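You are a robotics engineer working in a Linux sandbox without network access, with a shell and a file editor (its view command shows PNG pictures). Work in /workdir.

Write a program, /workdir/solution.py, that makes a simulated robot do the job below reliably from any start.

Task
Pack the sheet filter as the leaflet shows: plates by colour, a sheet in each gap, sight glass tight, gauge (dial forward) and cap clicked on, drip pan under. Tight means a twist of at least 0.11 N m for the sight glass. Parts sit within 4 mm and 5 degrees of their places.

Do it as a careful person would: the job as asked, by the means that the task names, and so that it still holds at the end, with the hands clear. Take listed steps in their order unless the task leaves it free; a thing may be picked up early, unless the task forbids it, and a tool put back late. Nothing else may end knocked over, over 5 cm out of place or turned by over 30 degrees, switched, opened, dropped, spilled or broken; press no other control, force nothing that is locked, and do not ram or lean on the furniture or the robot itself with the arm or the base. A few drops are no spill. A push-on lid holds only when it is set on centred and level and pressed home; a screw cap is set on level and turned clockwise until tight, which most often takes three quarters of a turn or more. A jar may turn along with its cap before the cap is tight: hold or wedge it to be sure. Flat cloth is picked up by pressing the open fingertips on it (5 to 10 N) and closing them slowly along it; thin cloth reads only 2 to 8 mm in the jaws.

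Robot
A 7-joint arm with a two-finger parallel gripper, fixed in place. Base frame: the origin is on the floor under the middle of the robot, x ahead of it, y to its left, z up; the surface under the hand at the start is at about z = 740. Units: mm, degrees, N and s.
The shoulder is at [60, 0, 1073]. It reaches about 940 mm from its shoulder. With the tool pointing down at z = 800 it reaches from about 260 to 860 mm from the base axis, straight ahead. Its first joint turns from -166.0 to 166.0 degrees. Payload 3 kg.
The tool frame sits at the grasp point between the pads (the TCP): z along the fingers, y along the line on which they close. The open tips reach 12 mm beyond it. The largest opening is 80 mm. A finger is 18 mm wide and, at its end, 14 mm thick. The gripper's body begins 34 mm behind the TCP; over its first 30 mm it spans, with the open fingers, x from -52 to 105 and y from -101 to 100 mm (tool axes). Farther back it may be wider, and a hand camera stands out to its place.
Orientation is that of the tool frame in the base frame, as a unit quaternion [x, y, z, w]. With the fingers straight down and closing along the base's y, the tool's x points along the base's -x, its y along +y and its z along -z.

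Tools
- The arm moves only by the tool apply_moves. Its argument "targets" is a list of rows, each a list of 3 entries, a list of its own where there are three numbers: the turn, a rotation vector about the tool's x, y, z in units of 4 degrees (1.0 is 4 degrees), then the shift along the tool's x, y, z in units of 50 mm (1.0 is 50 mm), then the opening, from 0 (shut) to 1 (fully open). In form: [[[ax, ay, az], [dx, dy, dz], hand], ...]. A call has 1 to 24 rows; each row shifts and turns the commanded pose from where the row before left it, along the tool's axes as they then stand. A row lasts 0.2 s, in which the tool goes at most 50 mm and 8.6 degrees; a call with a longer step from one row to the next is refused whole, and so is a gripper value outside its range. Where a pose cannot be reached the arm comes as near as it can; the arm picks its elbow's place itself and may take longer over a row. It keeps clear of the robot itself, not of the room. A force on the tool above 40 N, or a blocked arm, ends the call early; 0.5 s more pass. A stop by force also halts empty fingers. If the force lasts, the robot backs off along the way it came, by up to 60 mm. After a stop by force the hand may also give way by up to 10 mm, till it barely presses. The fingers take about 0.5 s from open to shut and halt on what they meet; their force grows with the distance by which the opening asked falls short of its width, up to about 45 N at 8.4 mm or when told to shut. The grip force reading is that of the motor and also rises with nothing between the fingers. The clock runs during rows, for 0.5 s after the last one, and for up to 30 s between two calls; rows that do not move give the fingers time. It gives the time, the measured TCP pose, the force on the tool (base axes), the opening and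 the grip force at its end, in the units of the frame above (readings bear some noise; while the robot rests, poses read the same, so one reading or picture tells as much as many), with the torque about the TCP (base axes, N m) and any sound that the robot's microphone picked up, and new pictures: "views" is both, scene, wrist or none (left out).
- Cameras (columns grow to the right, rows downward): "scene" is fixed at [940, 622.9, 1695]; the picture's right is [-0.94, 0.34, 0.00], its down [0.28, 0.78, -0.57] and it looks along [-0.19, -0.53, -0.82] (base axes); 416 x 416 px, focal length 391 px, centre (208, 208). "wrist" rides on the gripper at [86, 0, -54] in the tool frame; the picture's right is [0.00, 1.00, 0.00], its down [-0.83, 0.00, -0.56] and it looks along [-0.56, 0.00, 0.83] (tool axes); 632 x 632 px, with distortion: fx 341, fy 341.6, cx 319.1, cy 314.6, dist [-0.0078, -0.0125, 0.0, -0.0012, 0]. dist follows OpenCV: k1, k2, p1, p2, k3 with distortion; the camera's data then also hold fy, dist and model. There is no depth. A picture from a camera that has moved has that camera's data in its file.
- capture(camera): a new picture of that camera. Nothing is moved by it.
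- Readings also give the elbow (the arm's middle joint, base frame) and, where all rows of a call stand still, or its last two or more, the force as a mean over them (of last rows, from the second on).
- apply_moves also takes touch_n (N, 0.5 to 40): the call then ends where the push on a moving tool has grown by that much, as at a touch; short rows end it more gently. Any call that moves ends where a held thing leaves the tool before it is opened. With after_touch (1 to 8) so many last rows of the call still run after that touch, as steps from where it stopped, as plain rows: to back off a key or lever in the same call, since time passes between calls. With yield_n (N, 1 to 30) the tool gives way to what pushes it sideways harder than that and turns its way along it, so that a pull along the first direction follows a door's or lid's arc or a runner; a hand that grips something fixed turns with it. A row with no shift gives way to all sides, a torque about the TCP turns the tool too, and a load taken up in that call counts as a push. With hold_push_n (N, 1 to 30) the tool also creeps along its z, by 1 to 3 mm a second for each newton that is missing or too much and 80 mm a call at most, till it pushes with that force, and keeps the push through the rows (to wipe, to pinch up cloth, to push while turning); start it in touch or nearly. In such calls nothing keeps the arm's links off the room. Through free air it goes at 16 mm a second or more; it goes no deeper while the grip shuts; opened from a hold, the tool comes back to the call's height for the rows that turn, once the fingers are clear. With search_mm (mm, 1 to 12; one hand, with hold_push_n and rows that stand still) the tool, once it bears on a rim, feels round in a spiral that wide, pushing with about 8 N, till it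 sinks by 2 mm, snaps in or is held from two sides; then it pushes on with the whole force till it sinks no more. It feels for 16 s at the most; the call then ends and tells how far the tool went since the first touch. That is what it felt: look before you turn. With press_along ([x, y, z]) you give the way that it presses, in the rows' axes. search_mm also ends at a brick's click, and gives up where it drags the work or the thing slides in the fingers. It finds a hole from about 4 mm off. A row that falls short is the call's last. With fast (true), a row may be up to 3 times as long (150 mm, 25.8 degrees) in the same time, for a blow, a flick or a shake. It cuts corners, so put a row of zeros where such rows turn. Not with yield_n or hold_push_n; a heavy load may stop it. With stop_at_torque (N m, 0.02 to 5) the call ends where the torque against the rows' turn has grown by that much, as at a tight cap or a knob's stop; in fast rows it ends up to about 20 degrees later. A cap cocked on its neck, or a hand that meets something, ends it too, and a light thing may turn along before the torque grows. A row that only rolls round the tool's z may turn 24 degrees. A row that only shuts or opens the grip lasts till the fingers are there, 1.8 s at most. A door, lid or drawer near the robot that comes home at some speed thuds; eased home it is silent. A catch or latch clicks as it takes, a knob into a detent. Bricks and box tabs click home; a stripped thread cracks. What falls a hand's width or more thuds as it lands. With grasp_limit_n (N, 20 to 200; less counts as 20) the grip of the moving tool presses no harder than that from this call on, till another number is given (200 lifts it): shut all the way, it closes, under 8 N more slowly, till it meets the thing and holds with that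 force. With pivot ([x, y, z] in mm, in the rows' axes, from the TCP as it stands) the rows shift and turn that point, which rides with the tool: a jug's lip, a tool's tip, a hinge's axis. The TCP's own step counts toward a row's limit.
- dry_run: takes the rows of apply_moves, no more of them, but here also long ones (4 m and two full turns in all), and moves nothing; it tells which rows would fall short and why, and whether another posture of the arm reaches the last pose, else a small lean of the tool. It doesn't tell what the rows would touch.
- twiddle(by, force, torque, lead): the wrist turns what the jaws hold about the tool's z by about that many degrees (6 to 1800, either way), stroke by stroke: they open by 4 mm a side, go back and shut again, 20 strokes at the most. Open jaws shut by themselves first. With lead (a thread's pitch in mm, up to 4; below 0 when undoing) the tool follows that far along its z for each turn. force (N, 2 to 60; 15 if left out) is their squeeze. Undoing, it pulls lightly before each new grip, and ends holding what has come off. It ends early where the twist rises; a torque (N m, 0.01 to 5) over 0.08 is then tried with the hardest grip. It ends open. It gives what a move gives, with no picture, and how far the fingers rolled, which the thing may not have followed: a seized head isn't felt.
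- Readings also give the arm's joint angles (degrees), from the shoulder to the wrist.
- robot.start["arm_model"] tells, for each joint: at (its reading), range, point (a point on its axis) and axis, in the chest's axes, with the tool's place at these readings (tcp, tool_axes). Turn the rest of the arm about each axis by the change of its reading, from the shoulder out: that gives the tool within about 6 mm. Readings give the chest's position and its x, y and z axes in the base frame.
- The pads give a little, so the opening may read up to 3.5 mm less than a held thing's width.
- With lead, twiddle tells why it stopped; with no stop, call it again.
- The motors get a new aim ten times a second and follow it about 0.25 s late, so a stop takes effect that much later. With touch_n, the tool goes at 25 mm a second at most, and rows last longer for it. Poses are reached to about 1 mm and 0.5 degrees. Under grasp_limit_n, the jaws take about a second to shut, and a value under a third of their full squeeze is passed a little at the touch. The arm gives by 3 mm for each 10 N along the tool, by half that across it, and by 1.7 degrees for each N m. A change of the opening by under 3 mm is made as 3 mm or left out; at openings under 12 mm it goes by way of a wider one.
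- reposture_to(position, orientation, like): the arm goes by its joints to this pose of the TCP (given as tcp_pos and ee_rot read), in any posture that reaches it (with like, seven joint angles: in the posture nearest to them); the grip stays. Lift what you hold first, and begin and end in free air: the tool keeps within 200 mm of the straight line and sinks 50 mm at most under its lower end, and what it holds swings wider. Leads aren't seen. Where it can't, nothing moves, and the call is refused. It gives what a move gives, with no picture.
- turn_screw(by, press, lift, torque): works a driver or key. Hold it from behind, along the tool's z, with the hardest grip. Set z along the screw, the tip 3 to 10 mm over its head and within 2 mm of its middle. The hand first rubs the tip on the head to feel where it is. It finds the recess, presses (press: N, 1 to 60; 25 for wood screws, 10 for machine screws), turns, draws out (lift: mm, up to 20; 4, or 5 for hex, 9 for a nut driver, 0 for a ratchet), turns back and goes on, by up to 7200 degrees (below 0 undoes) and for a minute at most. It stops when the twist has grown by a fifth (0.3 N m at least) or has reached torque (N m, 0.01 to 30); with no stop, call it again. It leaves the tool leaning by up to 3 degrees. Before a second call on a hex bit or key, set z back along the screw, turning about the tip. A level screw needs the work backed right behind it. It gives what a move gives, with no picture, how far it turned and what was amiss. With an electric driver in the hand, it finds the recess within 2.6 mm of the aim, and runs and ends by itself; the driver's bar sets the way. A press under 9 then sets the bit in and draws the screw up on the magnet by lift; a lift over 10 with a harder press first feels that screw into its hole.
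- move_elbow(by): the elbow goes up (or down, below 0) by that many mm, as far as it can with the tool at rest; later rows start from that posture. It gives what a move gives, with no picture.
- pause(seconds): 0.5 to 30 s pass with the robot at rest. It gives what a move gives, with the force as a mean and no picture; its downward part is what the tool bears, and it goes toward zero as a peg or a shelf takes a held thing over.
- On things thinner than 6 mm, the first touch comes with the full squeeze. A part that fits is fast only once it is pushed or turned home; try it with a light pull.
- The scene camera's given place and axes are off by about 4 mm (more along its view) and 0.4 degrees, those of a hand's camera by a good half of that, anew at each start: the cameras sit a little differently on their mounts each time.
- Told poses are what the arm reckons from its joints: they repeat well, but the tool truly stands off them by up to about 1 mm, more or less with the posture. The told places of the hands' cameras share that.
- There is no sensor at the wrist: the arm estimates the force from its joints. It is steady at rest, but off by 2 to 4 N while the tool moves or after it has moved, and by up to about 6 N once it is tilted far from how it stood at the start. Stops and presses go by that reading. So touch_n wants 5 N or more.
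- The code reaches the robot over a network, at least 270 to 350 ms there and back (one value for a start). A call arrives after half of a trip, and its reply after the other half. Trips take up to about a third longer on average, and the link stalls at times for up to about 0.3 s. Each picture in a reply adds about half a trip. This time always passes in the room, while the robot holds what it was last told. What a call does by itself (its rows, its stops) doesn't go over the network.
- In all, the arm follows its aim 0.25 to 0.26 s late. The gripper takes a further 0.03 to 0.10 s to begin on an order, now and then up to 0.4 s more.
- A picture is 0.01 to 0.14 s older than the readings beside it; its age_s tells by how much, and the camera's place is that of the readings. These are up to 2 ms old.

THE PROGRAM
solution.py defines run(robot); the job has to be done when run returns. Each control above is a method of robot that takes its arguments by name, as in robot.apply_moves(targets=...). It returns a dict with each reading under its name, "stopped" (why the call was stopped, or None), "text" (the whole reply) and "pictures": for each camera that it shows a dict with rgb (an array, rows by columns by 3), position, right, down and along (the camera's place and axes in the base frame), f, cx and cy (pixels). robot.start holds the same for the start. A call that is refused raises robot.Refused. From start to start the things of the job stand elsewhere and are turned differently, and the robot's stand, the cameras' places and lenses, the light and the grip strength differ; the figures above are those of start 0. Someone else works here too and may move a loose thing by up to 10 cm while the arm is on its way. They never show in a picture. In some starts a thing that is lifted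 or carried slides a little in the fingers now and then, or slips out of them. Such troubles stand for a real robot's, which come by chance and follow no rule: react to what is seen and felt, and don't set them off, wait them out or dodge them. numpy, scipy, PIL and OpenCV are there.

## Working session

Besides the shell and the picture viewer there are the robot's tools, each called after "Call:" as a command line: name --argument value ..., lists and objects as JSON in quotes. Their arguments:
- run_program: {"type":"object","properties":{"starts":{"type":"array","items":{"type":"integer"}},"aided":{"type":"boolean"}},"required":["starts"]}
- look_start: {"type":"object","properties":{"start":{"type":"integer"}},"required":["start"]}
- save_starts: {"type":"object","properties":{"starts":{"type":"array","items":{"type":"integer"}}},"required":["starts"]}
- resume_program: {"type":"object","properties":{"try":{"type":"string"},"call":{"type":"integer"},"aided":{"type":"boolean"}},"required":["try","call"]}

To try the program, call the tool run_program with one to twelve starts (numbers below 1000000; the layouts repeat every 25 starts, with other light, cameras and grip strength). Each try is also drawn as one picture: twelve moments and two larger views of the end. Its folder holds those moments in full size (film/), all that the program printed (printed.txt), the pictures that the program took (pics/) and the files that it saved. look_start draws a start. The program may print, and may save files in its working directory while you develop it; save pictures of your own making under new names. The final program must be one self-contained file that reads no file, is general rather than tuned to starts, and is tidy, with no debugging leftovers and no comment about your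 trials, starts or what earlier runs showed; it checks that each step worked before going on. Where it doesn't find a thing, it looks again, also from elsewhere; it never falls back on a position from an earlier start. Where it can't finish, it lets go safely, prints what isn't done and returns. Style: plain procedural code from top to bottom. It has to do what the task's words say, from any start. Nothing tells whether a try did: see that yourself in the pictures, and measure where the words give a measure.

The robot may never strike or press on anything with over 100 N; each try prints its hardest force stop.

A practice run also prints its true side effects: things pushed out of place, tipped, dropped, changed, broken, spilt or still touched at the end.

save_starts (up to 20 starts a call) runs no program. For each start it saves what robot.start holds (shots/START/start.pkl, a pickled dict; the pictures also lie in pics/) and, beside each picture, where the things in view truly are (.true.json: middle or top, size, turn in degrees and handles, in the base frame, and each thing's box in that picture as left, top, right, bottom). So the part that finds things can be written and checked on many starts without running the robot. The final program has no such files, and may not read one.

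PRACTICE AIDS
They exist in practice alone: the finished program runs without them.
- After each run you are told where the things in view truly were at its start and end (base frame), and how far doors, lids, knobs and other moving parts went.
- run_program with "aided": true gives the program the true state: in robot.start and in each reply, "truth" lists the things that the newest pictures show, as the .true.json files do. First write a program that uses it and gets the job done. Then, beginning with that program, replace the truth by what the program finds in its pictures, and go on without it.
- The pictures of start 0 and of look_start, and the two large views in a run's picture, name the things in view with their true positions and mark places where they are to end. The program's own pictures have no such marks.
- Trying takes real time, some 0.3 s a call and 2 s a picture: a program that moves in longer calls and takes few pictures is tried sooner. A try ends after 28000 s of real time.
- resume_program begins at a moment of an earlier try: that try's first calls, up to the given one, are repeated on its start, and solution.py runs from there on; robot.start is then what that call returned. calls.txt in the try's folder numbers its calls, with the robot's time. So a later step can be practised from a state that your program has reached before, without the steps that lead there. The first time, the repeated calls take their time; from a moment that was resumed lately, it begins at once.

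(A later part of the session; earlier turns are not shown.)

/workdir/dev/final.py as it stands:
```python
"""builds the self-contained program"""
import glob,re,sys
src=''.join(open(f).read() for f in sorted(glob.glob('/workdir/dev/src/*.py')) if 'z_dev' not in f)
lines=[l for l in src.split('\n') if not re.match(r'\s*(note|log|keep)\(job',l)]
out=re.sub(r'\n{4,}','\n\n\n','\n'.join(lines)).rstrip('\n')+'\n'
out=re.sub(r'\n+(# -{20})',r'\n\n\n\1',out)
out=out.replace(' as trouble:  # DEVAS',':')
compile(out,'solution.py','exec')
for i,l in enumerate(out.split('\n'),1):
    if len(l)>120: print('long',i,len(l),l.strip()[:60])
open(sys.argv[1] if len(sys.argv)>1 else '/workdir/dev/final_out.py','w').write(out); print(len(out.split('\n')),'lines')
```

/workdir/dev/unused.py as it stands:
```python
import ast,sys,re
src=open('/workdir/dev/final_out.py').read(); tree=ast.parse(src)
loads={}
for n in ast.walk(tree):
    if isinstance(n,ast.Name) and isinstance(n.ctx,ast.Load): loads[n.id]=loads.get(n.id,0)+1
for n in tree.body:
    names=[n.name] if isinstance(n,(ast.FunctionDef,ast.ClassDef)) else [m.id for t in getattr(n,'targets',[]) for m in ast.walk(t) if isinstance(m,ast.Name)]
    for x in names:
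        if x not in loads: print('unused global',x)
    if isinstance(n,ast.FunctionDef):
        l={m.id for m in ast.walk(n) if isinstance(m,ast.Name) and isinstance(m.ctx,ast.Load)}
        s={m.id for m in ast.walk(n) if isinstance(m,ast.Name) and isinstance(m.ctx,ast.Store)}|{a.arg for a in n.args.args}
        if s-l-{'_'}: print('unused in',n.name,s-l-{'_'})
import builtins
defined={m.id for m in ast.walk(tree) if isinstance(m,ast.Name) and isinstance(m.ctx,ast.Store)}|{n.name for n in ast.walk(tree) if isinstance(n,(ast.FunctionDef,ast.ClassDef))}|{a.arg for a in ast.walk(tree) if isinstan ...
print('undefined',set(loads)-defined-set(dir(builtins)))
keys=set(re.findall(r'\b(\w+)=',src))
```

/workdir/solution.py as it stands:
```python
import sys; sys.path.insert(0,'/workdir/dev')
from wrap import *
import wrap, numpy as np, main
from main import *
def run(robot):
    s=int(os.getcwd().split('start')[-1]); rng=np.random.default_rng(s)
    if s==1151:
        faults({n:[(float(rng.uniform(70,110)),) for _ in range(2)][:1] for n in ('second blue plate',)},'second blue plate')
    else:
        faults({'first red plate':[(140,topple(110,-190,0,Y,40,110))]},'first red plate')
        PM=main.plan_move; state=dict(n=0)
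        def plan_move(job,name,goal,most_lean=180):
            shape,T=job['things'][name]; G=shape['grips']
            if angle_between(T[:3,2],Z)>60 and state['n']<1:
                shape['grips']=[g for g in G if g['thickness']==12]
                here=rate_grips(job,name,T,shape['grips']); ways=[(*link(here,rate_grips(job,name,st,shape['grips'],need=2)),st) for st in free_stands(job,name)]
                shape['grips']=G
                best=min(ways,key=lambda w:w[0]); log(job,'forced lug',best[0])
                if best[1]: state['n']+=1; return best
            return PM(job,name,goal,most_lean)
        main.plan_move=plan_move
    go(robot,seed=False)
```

```bash
cd /workdir; python3 dev/unused.py; python3 dev/final.py /workdir/solution.py; wc solution.py; awk 'length>120' solution.py | head; grep -n -i "log(\|note(\|keep(\|DEV\|open(\|pickle\|import " solution.py; sed -n '1,/the things$/p' solution.py
```

```text
unused in set_aside {'cost'}
undefined {'cv2', 'Rotation', 'suppress', 'np', 'ConvexHull'}
1780 lines
 1779 11903 89896 solution.py
10:from contextlib import suppress
12:import cv2
13:import numpy as np
14:from scipy.spatial import ConvexHull
15:from scipy.spatial.transform import Rotation
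622:    cast, tones = np.median(np.diff(np.log(pixels)), 0) - (-0.21, -0.25), np.arange(256.0)[:, None]
698:        cost[k] -= 40 * np.log(seen.mean() + 0.02)
809:    r, g, b = np.moveaxis(np.log(image + 3), 2, 0)
864:    mean = np.exp((np.log(np.add(values, 0.1)) * weights).sum(0) / (total + 1e-6)) - 0.1
"""Packs the sheet filter in the order of its leaflet.

Every thing has a model made of convex solids. A thing is found by its colours,
and its pose is then refined by fitting the model's edges to the hand camera's
pictures. The same models keep the arm clear of the things on the table.

Units are mm, degrees and N. A pose is a 4 x 4 matrix in the base frame. The
filter's own x runs from its inlet to its outlet, and its front faces -y.
"""
from contextlib import suppress

import cv2
import numpy as np
from scipy.spatial import ConvexHull
from scipy.spatial.transform import Rotation

X, Y, Z = np.eye(3)
TABLE = 740.0
COLOURS = ["green", "red", "blue", "grey", "white", "black", "yellow", "brass", "pale", "brown", "wood"]
PLATES = ["first red plate", "second red plate", "first blue plate", "second blue plate"]
SHEETS = [f"sheet {number}" for number in range(1, 6)]
PAN_ENTRY, PAN_HOME, PAD_OPENING = -178.0, -20.5, 6.0
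# Where the foot of each part belongs on the filter, in the order of the leaflet.
PLACES = {name: (x, -1.6, 40) for name, x in zip(PLATES + SHEETS, (-39, 13, -13, 39, -52, -26, 0, 26, 52))} | {
    "gauge": (-114, 0, 116.5), "sight glass": (114, -1.8, 112), "cap": (114, -1.8, 177.5), "drip pan": (0, PAN_HOME, 0)}
NUDGES = (0, 0), (1.5, 0), (-1.5, 0), (0, 1.5), (0, -1.5)


class Trouble(Exception):
    """A step that did not work."""


# ---------------------------------------------------------------- geometry

def unit(v):
    v = np.asarray(v, float)
    return v / (np.linalg.norm(v, axis=-1, keepdims=True) + 1e-12)


def turn(axis, degrees):
    return Rotation.from_rotvec(unit(axis) * degrees, degrees=True).as_matrix()


def rotation_vector(axes):
    return Rotation.from_matrix(axes).as_rotvec(degrees=True)


def pose(position=(0, 0, 0), axes=np.eye(3)):
    T = np.eye(4)
    T[:3, :3], T[:3, 3] = axes, position
    return T


def flat(x, y, z, yaw=0):
    return pose((x, y, z), turn(Z, yaw))


def inverse(T):
    return pose(-T[:3, :3].T @ T[:3, 3], T[:3, :3].T)


def carry(T, points):
    return np.asarray(points, float) @ T[:3, :3].T + T[:3, 3]


def raised(T, height):
    return pose(height * Z) @ T


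def yaw_of(T):
    return np.degrees(np.arctan2(T[1, 0], T[0, 0]))


def angle_between(a, b):
    return np.degrees(np.arccos(np.clip(unit(a) @ unit(b), -1, 1)))


def apart(A, B):
    """Distance and angle between two poses."""
    return (np.linalg.norm(A[:3, 3] - B[:3, 3]),
            np.linalg.norm(rotation_vector(A[:3, :3].T @ B[:3, :3])))


def between(A, B, share):
    swing = rotation_vector(A[:3, :3].T @ B[:3, :3])
    return pose(A[:3, 3] + share * (B[:3, 3] - A[:3, 3]),
                A[:3, :3] @ turn(swing, share * np.linalg.norm(swing)))


def box(x0, x1, y0, y1, z0, z1):
    return np.array([(x, y, z) for x in (x0, x1) for y in (y0, y1) for z in (z0, z1)], float)


def rod(radius, start, end, sides=24):
    along = unit(np.subtract(end, start))
    across = unit(np.cross(along, X if abs(along[0]) < 0.9 else Y))
    t = np.linspace(0, 2 * np.pi, sides, endpoint=False)[:, None]
    ring = radius * (np.cos(t) * across + np.sin(t) * np.cross(along, across))
    return np.vstack([ring + start, ring + end])


def post(radius, z0, z1, x=0, y=0, sides=24):
    return rod(radius, (x, y, z0), (x, y, z1), sides)


def make_shape(solids, spacing=4.0, margin=0, fewest=1, underside=False):
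    """A model from (colour, corners) of convex solids: their faces, points on their edges, and coloured spots.

    With a margin, it also has spots of bare table that far round its foot."""
    dice, faces, edges, spots = np.random.default_rng(0), [], [], []
    for colour, corners in solids:
        hull = ConvexHull(corners)
        faces.append(np.unique(hull.equations.round(5), axis=0))
        for face, neighbours in enumerate(hull.neighbors):
            for i, other in enumerate(neighbours):
                n1, n2 = hull.equations[face, :3], hull.equations[other, :3]
                if other > face and n1 @ n2 < 0.9999:
                    a, b = corners[np.delete(hull.simplices[face], i)]
                    count = max(fewest, int(np.linalg.norm(b - a) / spacing))
                    for t in (np.arange(count) + 0.5) / count:
                        edges.append([a + t * (b - a), unit(b - a), n1, n2])
        triangles = corners[hull.simplices]
        area = np.linalg.norm(np.cross(*(triangles[:, 1:] - triangles[:, :1]).transpose(1, 0, 2)), axis=1)
        for face in dice.choice(len(area), int(hull.area ** 0.4) if colour else 0, p=area / area.sum()):
            spots.append((colour, dice.dirichlet((1, 1, 1)) @ triangles[face], hull.equations[face, :3]))
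    at, along, n1, n2 = dice.permutation(np.array(edges)).transpose(1, 0, 2)
    for k in np.flatnonzero(at[:, 2] < 0.1)[:len(spots) if margin else 0]:
        outward = unit((n1[k] + n2[k]) * (1, 1, 0))
        spots.append(("wood", at[k] + margin * outward, unit(outward + Z)))
    spots = [(colour, spot, normal) for colour, spot, normal in spots if (underside or spot[2] + normal[2] > 0)
             and all((f[:, :3] @ (spot + 0.05 * normal) + f[:, 3]).max() > 0 for f in faces)]
    corners = np.vstack([corners for _, corners in solids])
    middle = (corners.min(0) + corners.max(0)) / 2
    return dict(solids=solids, faces=faces, at=at, along=along, n1=n1, n2=n2, corners=corners, middle=middle,
                radius=np.linalg.norm(corners - middle, axis=1).max(), doubts=[],
                colours=np.array([COLOURS.index(spot[0]) for spot in spots], int),
                spots=np.array([spot[1] for spot in spots]), normals=np.array([spot[2] for spot in spots]))


# ---------------------------------------------------------------- the things
```

```bash
cd /workdir; sed -n '/^RACK = /,/the arm.s model/p' solution.py; sed -n '/^# -* pictures/,/^# -* finding the things/p' solution.py; grep -n "^# ---" solution.py
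```

```text
RACK = make_shape([("brown", box(x - 14, x + 14, y - 5, y + 5, 20, 110)) for x in range(-84, 85, 42) for y in (-40, 40)]
                  + [(None, box(-112, 112, -62, 62, 0, 10)), ("pale", box(-105, 105, -20, 20, 9, 10.1))], 8) | dict(
    rests=[(pose(), 180)], play=LEVEL)


# ---------------------------------------------------------------- the arm's model
# ---------------------------------------------------------------- pictures

def white_balance(picture):
    """Curves for red, green and blue that undo a strong colour cast, from a picture that shows much of the table.

    They are cut off together, so that what is overexposed looks white."""
    pixels = picture["rgb"][:len(picture["rgb"]) * 3 // 5].reshape(-1, 3) + 3.0
    cast, tones = np.median(np.diff(np.log(pixels)), 0) - (-0.21, -0.25), np.arange(256.0)[:, None]
    if np.abs(cast).max() < 0.22:
        return np.float32(tones * (1, 1, 1))
    gains = np.exp(-np.cumsum([0, *(0.85 * cast)]))
    return np.float32(np.minimum(tones * gains / gains.min(), (255, 235, 215)))


def camera_pose(picture):
    axes = np.array([picture["right"], picture["down"], picture["along"]], float).T
    return pose(picture["position"], Rotation.from_matrix(axes).as_matrix())


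def make_view(picture, correction, balance):
    told, image = camera_pose(picture), cv2.GaussianBlur(balance[picture["rgb"], np.arange(3)], (0, 0), 0.7)
    image *= 190 / np.percentile(image.max(2), 85)
    return dict(told=told, eye=told @ correction, image=image, size=len(image), blind=[],
                focal=np.array([picture["f"], picture.get("fy", picture["f"])]),
                centre=np.array([picture["cx"], picture["cy"]]) - 0.5, distortion=picture.get("dist", [0] * 5))


def finger_shape(opening):
    solids = [box(-22, 22, -104, 104, -110, -32)]
    for s in (-1, 1):
        inner = s * opening / 2
        solids += [box(-10.5, 10.5, inner - s, inner + s * 15.5, -11, 13.5),
                   np.vstack([box(-10.5, 10.5, inner + s * 5, inner + s * 17, -9, -8),
                              box(-13, 13, inner + s * 12, inner + s * 28, -26, -25)]),
                   box(-13, 13, inner + s * 6, inner + s * 28, -40, -23)]
    return make_shape([(None, corners) for corners in solids], 100)


def take_picture(job):
    reply = job["robot"].capture(camera="wrist")
    view = make_view(reply["pictures"]["wrist"], job["correction"], job["balance"])
    view["tool"] = view["told"] @ inverse(job["mount"])
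    view["blind"] = [(finger_shape(width(job)), view["tool"])]
    return view


def project(view, points):
    points, eye = np.asarray(points), view["eye"]
    x, y, depth = eye[:3, :3].T @ (points.reshape(-1, 3) - eye[:3, 3]).T
    x, y = np.clip(np.array([x, y]) / np.maximum(depth, 1), -1.6, 1.6)
    k1, k2, p1, p2, k3 = view["distortion"]
    r = x * x + y * y
    scale = 1 + r * (k1 + r * (k2 + r * k3)) + 2 * (p1 * y + p2 * x)
    pixels = np.array([x * scale + p2 * r, y * scale + p1 * r]).T * view["focal"] + view["centre"]
    return pixels.reshape(points.shape[:-1] + (2,))


def look_at(job, target, distances, bearing=0, pitch=65, name=None):
    """Takes a picture of a point from the best pose near the wanted distance, bearing and pitch.

    The bearing is that of the camera's gaze, counted from the direction in which the arm reaches. Given the name
    of a thing, poses from which other things hide it are avoided. For a point that is out of reach, a nearer one
    has to do."""
    target = np.asarray(target, float)
    outward = np.degrees(np.arctan2(*(target - job["arm"]["point"][0])[1::-1]))
    poses, penalty = [], []
    for rank, distance in enumerate(distances):
        for aside in (0, -20, 20, -45, 45, -75, 75):
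            for steeper in (0, -12, 12, -24, -36):
                gaze = turn(Z, outward + bearing + aside) @ turn(Y, pitch + steeper)
                axes = gaze @ np.array([Y, Z, X]).T @ turn(X, -9)
                poses.append([pose(target - distance * gaze[:, 0], axes) @ inverse(job["mount"])])
                penalty.append(12 * rank + 0.4 * abs(aside) + 0.7 * abs(steeper))
    cost = rate_paths(job, poses, width(job), need=20)[:, 0] + penalty
    if np.isinf(cost.min()):
        nearer = job["arm"]["point"][0] * (1, 1, 0) + turn(Z, outward) @ (600, 0, TABLE + 100) - target
        if np.linalg.norm(nearer) < 60:
            raise Trouble("there is no pose to look from")
        return look_at(job, target + 60 * unit(nearer), distances, bearing, pitch, name)
    for k in np.flatnonzero(np.isfinite(cost)) if name else ():
        shape, T = job["things"][name]
        marks, eye = carry(T, shape["at"][:60]), (poses[k][0] @ job["mount"])[:3, 3]
        seen = ~np.any([hidden(other, place, marks, eye) for other, place in others_than(job, name)], 0)
        cost[k] -= 40 * np.log(seen.mean() + 0.02)
    travel(job, poses[cost.argmin()][0])
    return take_picture(job)


# ---------------------------------------------------------------- fitting models to pictures

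def sample(image, pixels):
    spots = pixels.reshape(len(pixels), -1, 2).astype(np.float32)
    values = [cv2.remap(image, spots[k:k + 30000], None, cv2.INTER_LINEAR, borderMode=cv2.BORDER_REPLICATE)
              for k in range(0, len(spots), 30000)]
    return np.concatenate(values).reshape(pixels.shape[:-1] + image.shape[2:])


def hidden(shape, T, points, eye):
    """Which points the thing hides from the eye."""
    points, eye = carry(inverse(T), points), carry(inverse(T), eye)
    covered = np.zeros(len(points), bool)
    sight = unit(points - eye)
    near = np.flatnonzero(np.linalg.norm(np.cross(shape["middle"] - eye, sight), axis=1) < shape["radius"])
    for faces in shape["faces"] if len(near) else ():
        here = points[near] @ faces[:, :3].T + faces[:, 3] + 0.3
        there = faces[:, :3] @ eye + faces[:, 3] + 0.3
        share = here / (here - there + 1e-12)
        enters = np.where(here > there, share, 0).max(1)
        leaves = np.where(here < there, share, 1).min(1)
        covered[near] |= np.maximum(enters, 0) < np.minimum(leaves, 1)
    return covered


def in_sight(view, points, things):
    pixels = project(view, points)
    seen = ((pixels > 5) & (pixels < view["size"] - 6)).all(1) & (carry(inverse(view["eye"]), points)[:, 2] > 15)
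    for shape, T in [*view["blind"], *things]:
        seen[seen] = ~hidden(shape, T, points[seen], view["eye"][:3, 3])
    return seen


def outline(view, shape, T, others):
    """Points and directions of the thing's edges that the picture should show."""
    sight = unit(carry(inverse(T), view["eye"][:3, 3]) - shape["at"])
    f1, f2 = (sight * shape["n1"]).sum(1), (sight * shape["n2"]).sum(1)
    sharp = (shape["n1"] * shape["n2"]).sum(1) < 0.9
    picked = np.flatnonzero((f1 * f2 < 0) | (sharp & (np.minimum(f1, f2) > 0.12)))
    picked = picked[in_sight(view, carry(T, shape["at"][picked]), [(shape, T), *others])]
    return carry(T, shape["at"][picked]), shape["along"][picked] @ T[:3, :3].T


def find_edges(view, points, along, reach):
    """For each point: the way to the nearest edge in pixels, its weight, and pixels gained per mm of shift."""
    pixels = project(view, points)
    tangent = unit(project(view, points + along) - pixels)
    normal = tangent[:, ::-1] * (1, -1)
    steps = np.arange(-reach - 1.5, reach + 1.51, 0.5)
    line = pixels[:, None] + steps[:, None] * normal[:, None]
    profile = sum(sample(view["image"], line + s * tangent[:, None]) for s in (-1.5, 0, 1.5)) / 3
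    slope = np.linalg.norm(profile[:, 2:] - profile[:, :-2], axis=2)
    left, middle, right, steps = slope[:, :-2], slope[:, 1:-1], slope[:, 2:], steps[2:-2]
    merit = np.where((middle >= left) & (middle > right), np.sqrt(middle) * np.exp(-(steps / reach) ** 2), 0)
    best = np.arange(len(pixels)), merit.argmax(1)
    a, b, c = left[best], middle[best], right[best]
    offset = steps[best[1]] + 0.25 * np.clip((a - c) / np.minimum(a - 2 * b + c, -1e-6), -2, 2)
    weight = np.where(merit[best] > 0, np.clip((b - 2.5) / 10, 0, 1), 0)
    gain = np.stack([((project(view, points + 0.1 * e) - pixels) * normal).sum(1) * 10 for e in np.eye(3)], 1)
    return offset, weight, gain


def refine(views, shape, T, others, play, reaches=(6, 4, 3, 2, 2), axes=np.eye(3), camera_play=(0,) * 6):
    """Fits a pose to the pictures. Gives it, and the share of its edges that were found in place.

    play tells how far the thing may shift along and turn about the given axes, camera_play the same
    for the camera on its mount."""
    scale = np.r_[play, camera_play] * np.tile(np.repeat([1, np.pi / 180], 3), 2)
    total, share = np.zeros(12), 0.0
    for reach in reaches:
        middle, rows = carry(T, shape["middle"]), []
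        for view in views:
            points, along = outline(view, shape, T, others)
            if len(points):
                offset, weight, gain = find_edges(view, points, along, reach)
                eye = view["eye"]
                rows.append(np.c_[gain @ axes, np.cross(points - middle, gain) @ axes, -gain @ eye[:3, :3],
                                  -np.cross(points - eye[:3, 3], gain) @ eye[:3, :3], offset, weight])
        if sum(map(len, rows)) < 12:
            return T, 0.0
        rows = np.vstack(rows)
        rates, offset, weight, step = rows[:, :12] * scale, rows[:, 12], rows[:, 13], np.zeros(12)
        for _ in range(5):
            trust = weight / (1 + ((offset - rates @ step) / (0.3 * reach)) ** 2)
            step = np.linalg.solve(rates.T * trust @ rates + 4 * np.eye(12), rates.T * trust @ offset - 4 * total)
        share = (weight * (np.abs(offset - rates @ step) < 1.2)).mean()
        total, step = total + step, step * scale
        swing = Rotation.from_rotvec(axes @ step[3:6]).as_matrix()
        T = pose(middle + axes @ step[:3], swing) @ pose(-middle) @ T
        for view in views:
            view["eye"] = view["eye"] @ pose(step[6:9], Rotation.from_rotvec(step[9:]).as_matrix())
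    return T, share


# ---------------------------------------------------------------- searching pictures

def ramp(values, low, high):
    return np.clip((values - low) / (high - low), 0, 1)


def as_bytes(maps):
    return np.array([np.uint8(255 * values + 0.5) for values in maps])


def colour_maps(image):
    """How much each pixel looks like each colour. Hues and brightness are counted from those of the table's wood."""
    r, g, b = np.moveaxis(np.log(image + 3), 2, 0)
    wood = (np.abs(g - r + 0.35) < 0.25) & (np.abs(b - g + 0.35) < 0.27) & (r > 4.1)
    wood[len(image) * 2 // 3:] = False
    green, blue, light = [tone - (np.median(tone[wood]) if wood.mean() > 0.05 else usual)
                          for tone, usual in ((g - r, -0.28), (b - g, -0.33), (g, 4.9))]
    maps = dict(green=ramp(green, 0.26, 0.38) * ramp(blue, 0.42, 0.3),
                red=ramp(green, -0.03, -0.18) * ramp(blue - green, 0.25, 0.4),
                blue=ramp(blue, 0.36, 0.48) * ramp(green, 0.25, 0.4),
                grey=ramp(green + blue, 0.1, 0.28) * ramp(green, 0.45, 0.33) * ramp(light, -1.2, -0.7)
                * ramp(blue, -0.06, 0.04),
                yellow=ramp(green - blue, 0.15, 0.35) * ramp(light, -0.1, 0.2),
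                brass=ramp(green - blue, 0.12, 0.35),
                pale=ramp(green, -0.02, 0.07) * ramp(green - blue, 0.0, 0.1) * ramp(light, -0.4, -0.1),
                brown=ramp(green, 0.0, -0.15) * ramp(light, -0.2, -0.6))
    maps["wood"] = 1 - np.maximum.reduce([maps[c] for c in ("green", "blue", "grey", "pale")])
    maps["white"] = maps["grey"] * ramp(light, -0.45, -0.1)
    maps["black"] = (ramp(light - 0.45 * maps["grey"], -0.55, -0.9)
                     * (1 - np.maximum.reduce([maps[c] for c in ("green", "red", "blue")])))
    return as_bytes([maps[colour] for colour in COLOURS])


def edge_maps(image):
    """For twelve directions, how clearly an edge runs that way at or near each pixel."""
    dy, dx = np.gradient(image, axis=(0, 1))
    c, s = (dx * dx - dy * dy).sum(2), (2 * dx * dy).sum(2)
    square = np.hypot(c, s) + 1e-6
    strength = ramp(np.sqrt(square), 2.5, 9)
    agreement = (-(c * np.cos(t) + s * np.sin(t)) / square for t in np.arange(12) * np.pi / 6)
    return as_bytes(cv2.blur(cv2.dilate(np.float32(strength * ramp(a, 0.6, 0.93)), np.ones((3, 3))), (3, 3))
                    for a in agreement)


def prepare(view, things):
    """Adds to a view what a search needs: its maps, and which pixels show neither the hand nor a known thing."""
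    if "colours" not in view:
        view.update(colours=colour_maps(view["image"]), edges=edge_maps(view["image"]))
    free = view["free"] = np.zeros((view["size"],) * 2, np.uint8)
    free[1:-1, 1:-1] = 1
    for shape, T in [*view["blind"], *things]:
        for _, corners in shape["solids"]:
            pixels = project(view, carry(T, np.vstack(corners[:, None] + corners) / 2))
            cv2.fillConvexPoly(free, cv2.convexHull(pixels.astype(np.int32)), 0)


def read_maps(view, maps, layer, pixels, counted):
    """The mean of the maps' values at the counted pixels that are free, and the share of them that is free."""
    column, row = np.moveaxis(np.clip(pixels + 0.5, 0, view["size"] - 1).astype(int), -1, 0)
    free = counted & (view["free"][row, column] > 0)
    values = view[maps][layer, row, column] / 255
    return (values * free).sum(1) / (free.sum(1) + 0.1), free.sum(1) / (counted.sum(1) + 0.1)


def agreed(values, weights):
    """A mean over views that is high only if none of them speaks against it, and enough of them show the thing."""
    total = np.sum(weights, 0)
    mean = np.exp((np.log(np.add(values, 0.1)) * weights).sum(0) / (total + 1e-6)) - 0.1
    return mean * ramp(total / min(len(weights), 2), 0.1, 0.7)


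def rate_poses(views, shape, axes, places, rough=False):
    """How well colours and edges in the pictures agree with the thing, turned by axes, at each of the places."""
    values, weights = [], []
    picked = np.linspace(0, len(shape["spots"]) - 1, 40 if rough else 150).astype(int)
    spots, normals = shape["spots"][picked] @ axes.T, shape["normals"][picked] @ axes.T
    colours = shape["colours"][picked]
    beside = colours == COLOURS.index("wood")
    at, along, n1, n2 = [shape[key][:700] @ axes.T for key in ("at", "along", "n1", "n2")]
    for view in views:
        sight = unit(view["eye"][:3, 3] - places - axes @ shape["middle"])
        pixels, facing = project(view, places[:, None] + spots), sight @ normals.T > 0.15
        value, weight = read_maps(view, "colours", colours, pixels, facing & ~beside)
        if (colours != colours[0]).any():
            value = np.sqrt(value * read_maps(view, "colours", colours, pixels, facing & (colours == colours[0]))[0])
        if beside.any():
            bare, share = read_maps(view, "colours", colours, pixels, facing & beside)
            value *= 1 - (1 - bare) * ramp(share, 0, 0.3)
        if not rough:
            f1, f2 = sight @ n1.T, sight @ n2.T
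            shown = (f1 * f2 < 0) | (((n1 * n2).sum(1) < 0.9) & (np.minimum(f1, f2) > 0.12))
            some = np.flatnonzero(shown.mean(0) > 0.15)[:90]
            pixels = project(view, places[:, None] + at[some])
            run = project(view, places[:, None] + at[some] + along[some]) - pixels
            layer = np.round(np.arctan2(run[..., 1], run[..., 0]) * 12 / np.pi).astype(int) % 12
            value *= 0.3 + 0.7 * read_maps(view, "edges", layer, pixels, shown[:, some])[0]
        values.append(value)
        weights.append(weight ** 2)
    return agreed(values, weights)


def colour_share(views, shape, T, others):
    """How much of the thing's surface in sight has the right colour."""
    points, normals, values, weights = carry(T, shape["spots"]), shape["normals"] @ T[:3, :3].T, [], []
    own = shape["colours"] != COLOURS.index("wood")
    for view in views:
        if "colours" not in view:
            prepare(view, [])
        facing = (unit(view["eye"][:3, 3] - points) * normals).sum(1) > 0.15
        facing &= ~hidden(shape, T, points, view["eye"][:3, 3])
        seen = facing & in_sight(view, points, others)
        column, row = np.round(project(view, points[seen])).astype(int).T
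        values.append(view["colours"][shape["colours"][seen], row, column].sum() / 255 / (seen.sum() + 0.1))
        weights.append((seen & own).sum() / ((facing & own).sum() + 0.1))
    return agreed(values, weights)


def propose(views, shape, centre, reach, others, count):
    """The likeliest poses of a thing that lies in one of its rests, turned any way, within reach of a point."""
    solid = [(other, T) for other, T in others if "holder" not in other]
    for view in views:
        prepare(view, solid)
    step = np.clip(shape["radius"] / 14, 5, 14)
    grid = np.mgrid[-reach:reach:step, -reach:reach:step, :1].reshape(3, -1).T
    grid = grid[np.linalg.norm(grid, axis=1) < reach] + (centre[0], centre[1], TABLE)
    probes = np.mgrid[-1:2, -1:2, :1].reshape(3, -1).T * shape["radius"] * 0.3
    found = []
    for rest, span in shape["rests"]:
        middle = carry(rest, shape["middle"])
        pixels = [project(view, grid[:, None] + middle[2] * Z + probes) for view in views]
        tint = agreed(*zip(*[read_maps(view, "colours", shape["colours"][0], at, np.ones(at.shape[:2], bool))
                             for view, at in zip(views, pixels)]))
        likely = grid[np.argsort(-tint)[:min(2500, (tint > 0.05).sum())]]
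        for yaw in np.arange(0, span, np.degrees(1.5 * step / shape["radius"])) if len(likely) else ():
            T = flat(0, 0, 0, yaw) @ pose(-middle * (1, 1, 0)) @ rest
            places = likely[np.argsort(-rate_poses(views, shape, T[:3, :3], likely + T[:3, 3], rough=True))[:120]]
            rating = rate_poses(views, shape, T[:3, :3], places + T[:3, 3])
            found += [(rating[k], pose(places[k]) @ T) for k in np.argsort(-rating)[:count]]
    kept = []
    for _, T in sorted(found, key=lambda pair: -pair[0]):
        marks = carry(T, shape["at"][:40])
        gaps = [np.linalg.norm(marks - other, axis=1).max() for _, other in kept]
        alike = sum(np.linalg.norm((marks - other).mean(0)) < 0.5 * shape["radius"] for _, other in kept)
        if min(gaps, default=np.inf) > 2.5 * step and alike < count / 2 and distance_to(solid, marks).min() > -step:
            kept.append((T, marks))
        if len(kept) == count:
            break
    return [T for T, _ in kept]


def fit(views, shape, T, others, play=None):
    """Refines a pose. Gives how well the thing then fits the pictures, and the pose."""
    reaches = (10, 7, 4, 3, 2) if shape["radius"] > 120 else (7, 5, 3, 2, 2)
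    T, share = refine(views, shape, T, others, play or shape["play"], reaches)
    return share * colour_share(views, shape, T, others), T


def best_of(found):
    return max(found, key=lambda pair: pair[0], default=(0.0, None))


def search(views, shape, centre, reach, others, count=14):
    """How well the thing fits the pictures at the best of its likely poses, and that pose."""
    found = [fit(views, shape, T, others) for T in propose(views, shape, centre, reach, others, count)]
    hops = np.clip(shape["radius"] / 16, 2.5, 9) * np.array(ways_round(30))
    for doubts, ring in ((shape["doubts"], []), ([], hops[::2]), ([], hops[1::2])):
        rating, T = best_of(found)
        if rating > 0.1:
            guesses = [T @ doubt for doubt in doubts] + [pose(turn(Z, yaw_of(T)) @ hop) @ T for hop in ring]
            found += [fit(views, shape, guess, others) for guess in guesses]
    return best_of(found)


# ---------------------------------------------------------------- finding the things
33:# ---------------------------------------------------------------- geometry
140:# ---------------------------------------------------------------- the things
323:# ---------------------------------------------------------------- the arm's model
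457:# ---------------------------------------------------------------- moving
615:# ---------------------------------------------------------------- pictures
703:# ---------------------------------------------------------------- fitting models to pictures
797:# ---------------------------------------------------------------- searching pictures
970:# ---------------------------------------------------------------- finding the things
1078:# ---------------------------------------------------------------- choosing grips
1248:# ---------------------------------------------------------------- taking and placing
1526:# ---------------------------------------------------------------- the steps
```

```bash
cd /workdir; cat dev/final.py; grep -n "def set_aside" -A14 solution.py; sed -n '/^def insist/,$p' solution.py; cat dev/unused.py | head -30
```

```text
"""builds the self-contained program"""
import glob,re,sys
src=''.join(open(f).read() for f in sorted(glob.glob('/workdir/dev/src/*.py')) if 'z_dev' not in f)
lines=[l for l in src.split('\n') if not re.match(r'\s*(note|log|keep)\(job',l)]
out=re.sub(r'\n{4,}','\n\n\n','\n'.join(lines)).rstrip('\n')+'\n'
out=re.sub(r'\n+(# -{20})',r'\n\n\n\1',out)
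out=out.replace(' as trouble:  # DEVAS',':')
compile(out,'solution.py','exec')
for i,l in enumerate(out.split('\n'),1):
    if len(l)>120: print('long',i,len(l),l.strip()[:60])
open(sys.argv[1] if len(sys.argv)>1 else '/workdir/dev/final_out.py','w').write(out); print(len(out.split('\n')),'lines')
1445:def set_aside(job, other, name, wanted, ease):
1446-    """Sets another part down where it leaves a thing as easy to take as is hoped for."""
1447-    locate(job, other)
1448-    shape, T = job["things"][other]
1449-    here = rate_grips(job, other, T, shape["grips"])
1450-    ways = [(*link(here, rate_grips(job, other, stand, shape["grips"], need=2)), stand)
1451-            for stand in free_stands(job, other)]
1452-    for _, take, place, stand in sorted(ways, key=lambda way: way[0]):
1453-        if take and ease_of(job | dict(things=job["things"] | {other: (shape, stand)}), name, wanted) >= ease:
1454-            return move(job, other, take, place, stand)
1455-    raise Trouble(f"the {other} can't be set aside")
1456-
1457-
1458-def make_room(job, name, goal):
1459-    """Makes a thing easier to take: draws it, or its holder, along the table, or sets a part beside it aside.
def insist(job, step, *details):
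    """Does a step. If it fails, frees the hand and does it once more."""
    try:
        step(job, *details)
    except (Trouble, job["robot"].Refused):
        let_go(job)
        step(job, *details)


def run(robot):
    start = robot.start
    job = dict(robot=robot, reply=start, arm=make_arm(start), things={}, homes={}, floor=TABLE + 265, held=None,
               hand=1.0, clicked=False, hindered=[], correction=np.eye(4), left=list(PLACES))
    rest = job["aim"] = tool_pose(job)
    job["mount"] = inverse(rest) @ camera_pose(start["pictures"]["wrist"])
    job["balance"] = white_balance(start["pictures"]["wrist"])
    try:
        insist(job, survey)
        while job["left"]:
            insist(job, fit_part, job["left"][0])
            job["left"].pop(0)
        print("The filter is packed.")
    except (Trouble, robot.Refused) as trouble:
        print(f"Stopped: {trouble}. Not done: {', '.join(job['left'])}.")
    try:
        if job["held"]:
            let_go(job)
        insist(job, travel, raised(rest, 60))
    except (Trouble, robot.Refused) as trouble:
        print(f"The hand stays where it is: {trouble}.")
import ast,sys,re
src=open('/workdir/dev/final_out.py').read(); tree=ast.parse(src)
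loads={}
for n in ast.walk(tree):
    if isinstance(n,ast.Name) and isinstance(n.ctx,ast.Load): loads[n.id]=loads.get(n.id,0)+1
for n in tree.body:
    names=[n.name] if isinstance(n,(ast.FunctionDef,ast.ClassDef)) else [m.id for t in getattr(n,'targets',[]) for m in ast.walk(t) if isinstance(m,ast.Name)]
    for x in names:
        if x not in loads: print('unused global',x)
    if isinstance(n,ast.FunctionDef):
        l={m.id for m in ast.walk(n) if isinstance(m,ast.Name) and isinstance(m.ctx,ast.Load)}
        s={m.id for m in ast.walk(n) if isinstance(m,ast.Name) and isinstance(m.ctx,ast.Store)}|{a.arg for a in n.args.args}
        if s-l-{'_'}: print('unused in',n.name,s-l-{'_'})
import builtins
defined={m.id for m in ast.walk(tree) if isinstance(m,ast.Name) and isinstance(m.ctx,ast.Store)}|{n.name for n in ast.walk(tree) if isinstance(n,(ast.FunctionDef,ast.ClassDef))}|{a.arg for a in ast.walk(tree) if isinstance(a,ast.arg)}|{n.name for n in ast.walk(tree) if isinstance(n,ast.ExceptHandler)}
print('undefined',set(loads)-defined-set(dir(builtins)))
keys=set(re.findall(r'\b(\w+)=',src))
```

```bash
cd /workdir; python3 dev/final.py; python3 dev/unused.py; cmp dev/final_out.py solution.py && cp solution.py dev/final_v1.py; md5sum solution.py; ls runs | grep -E "_start1[0-9][0-9]$"
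```

```text
1780 lines
undefined {'suppress', 'cv2', 'Rotation', 'np', 'ConvexHull'}
ba23879a2466a4787da73cf6610bc2eb  solution.py
```

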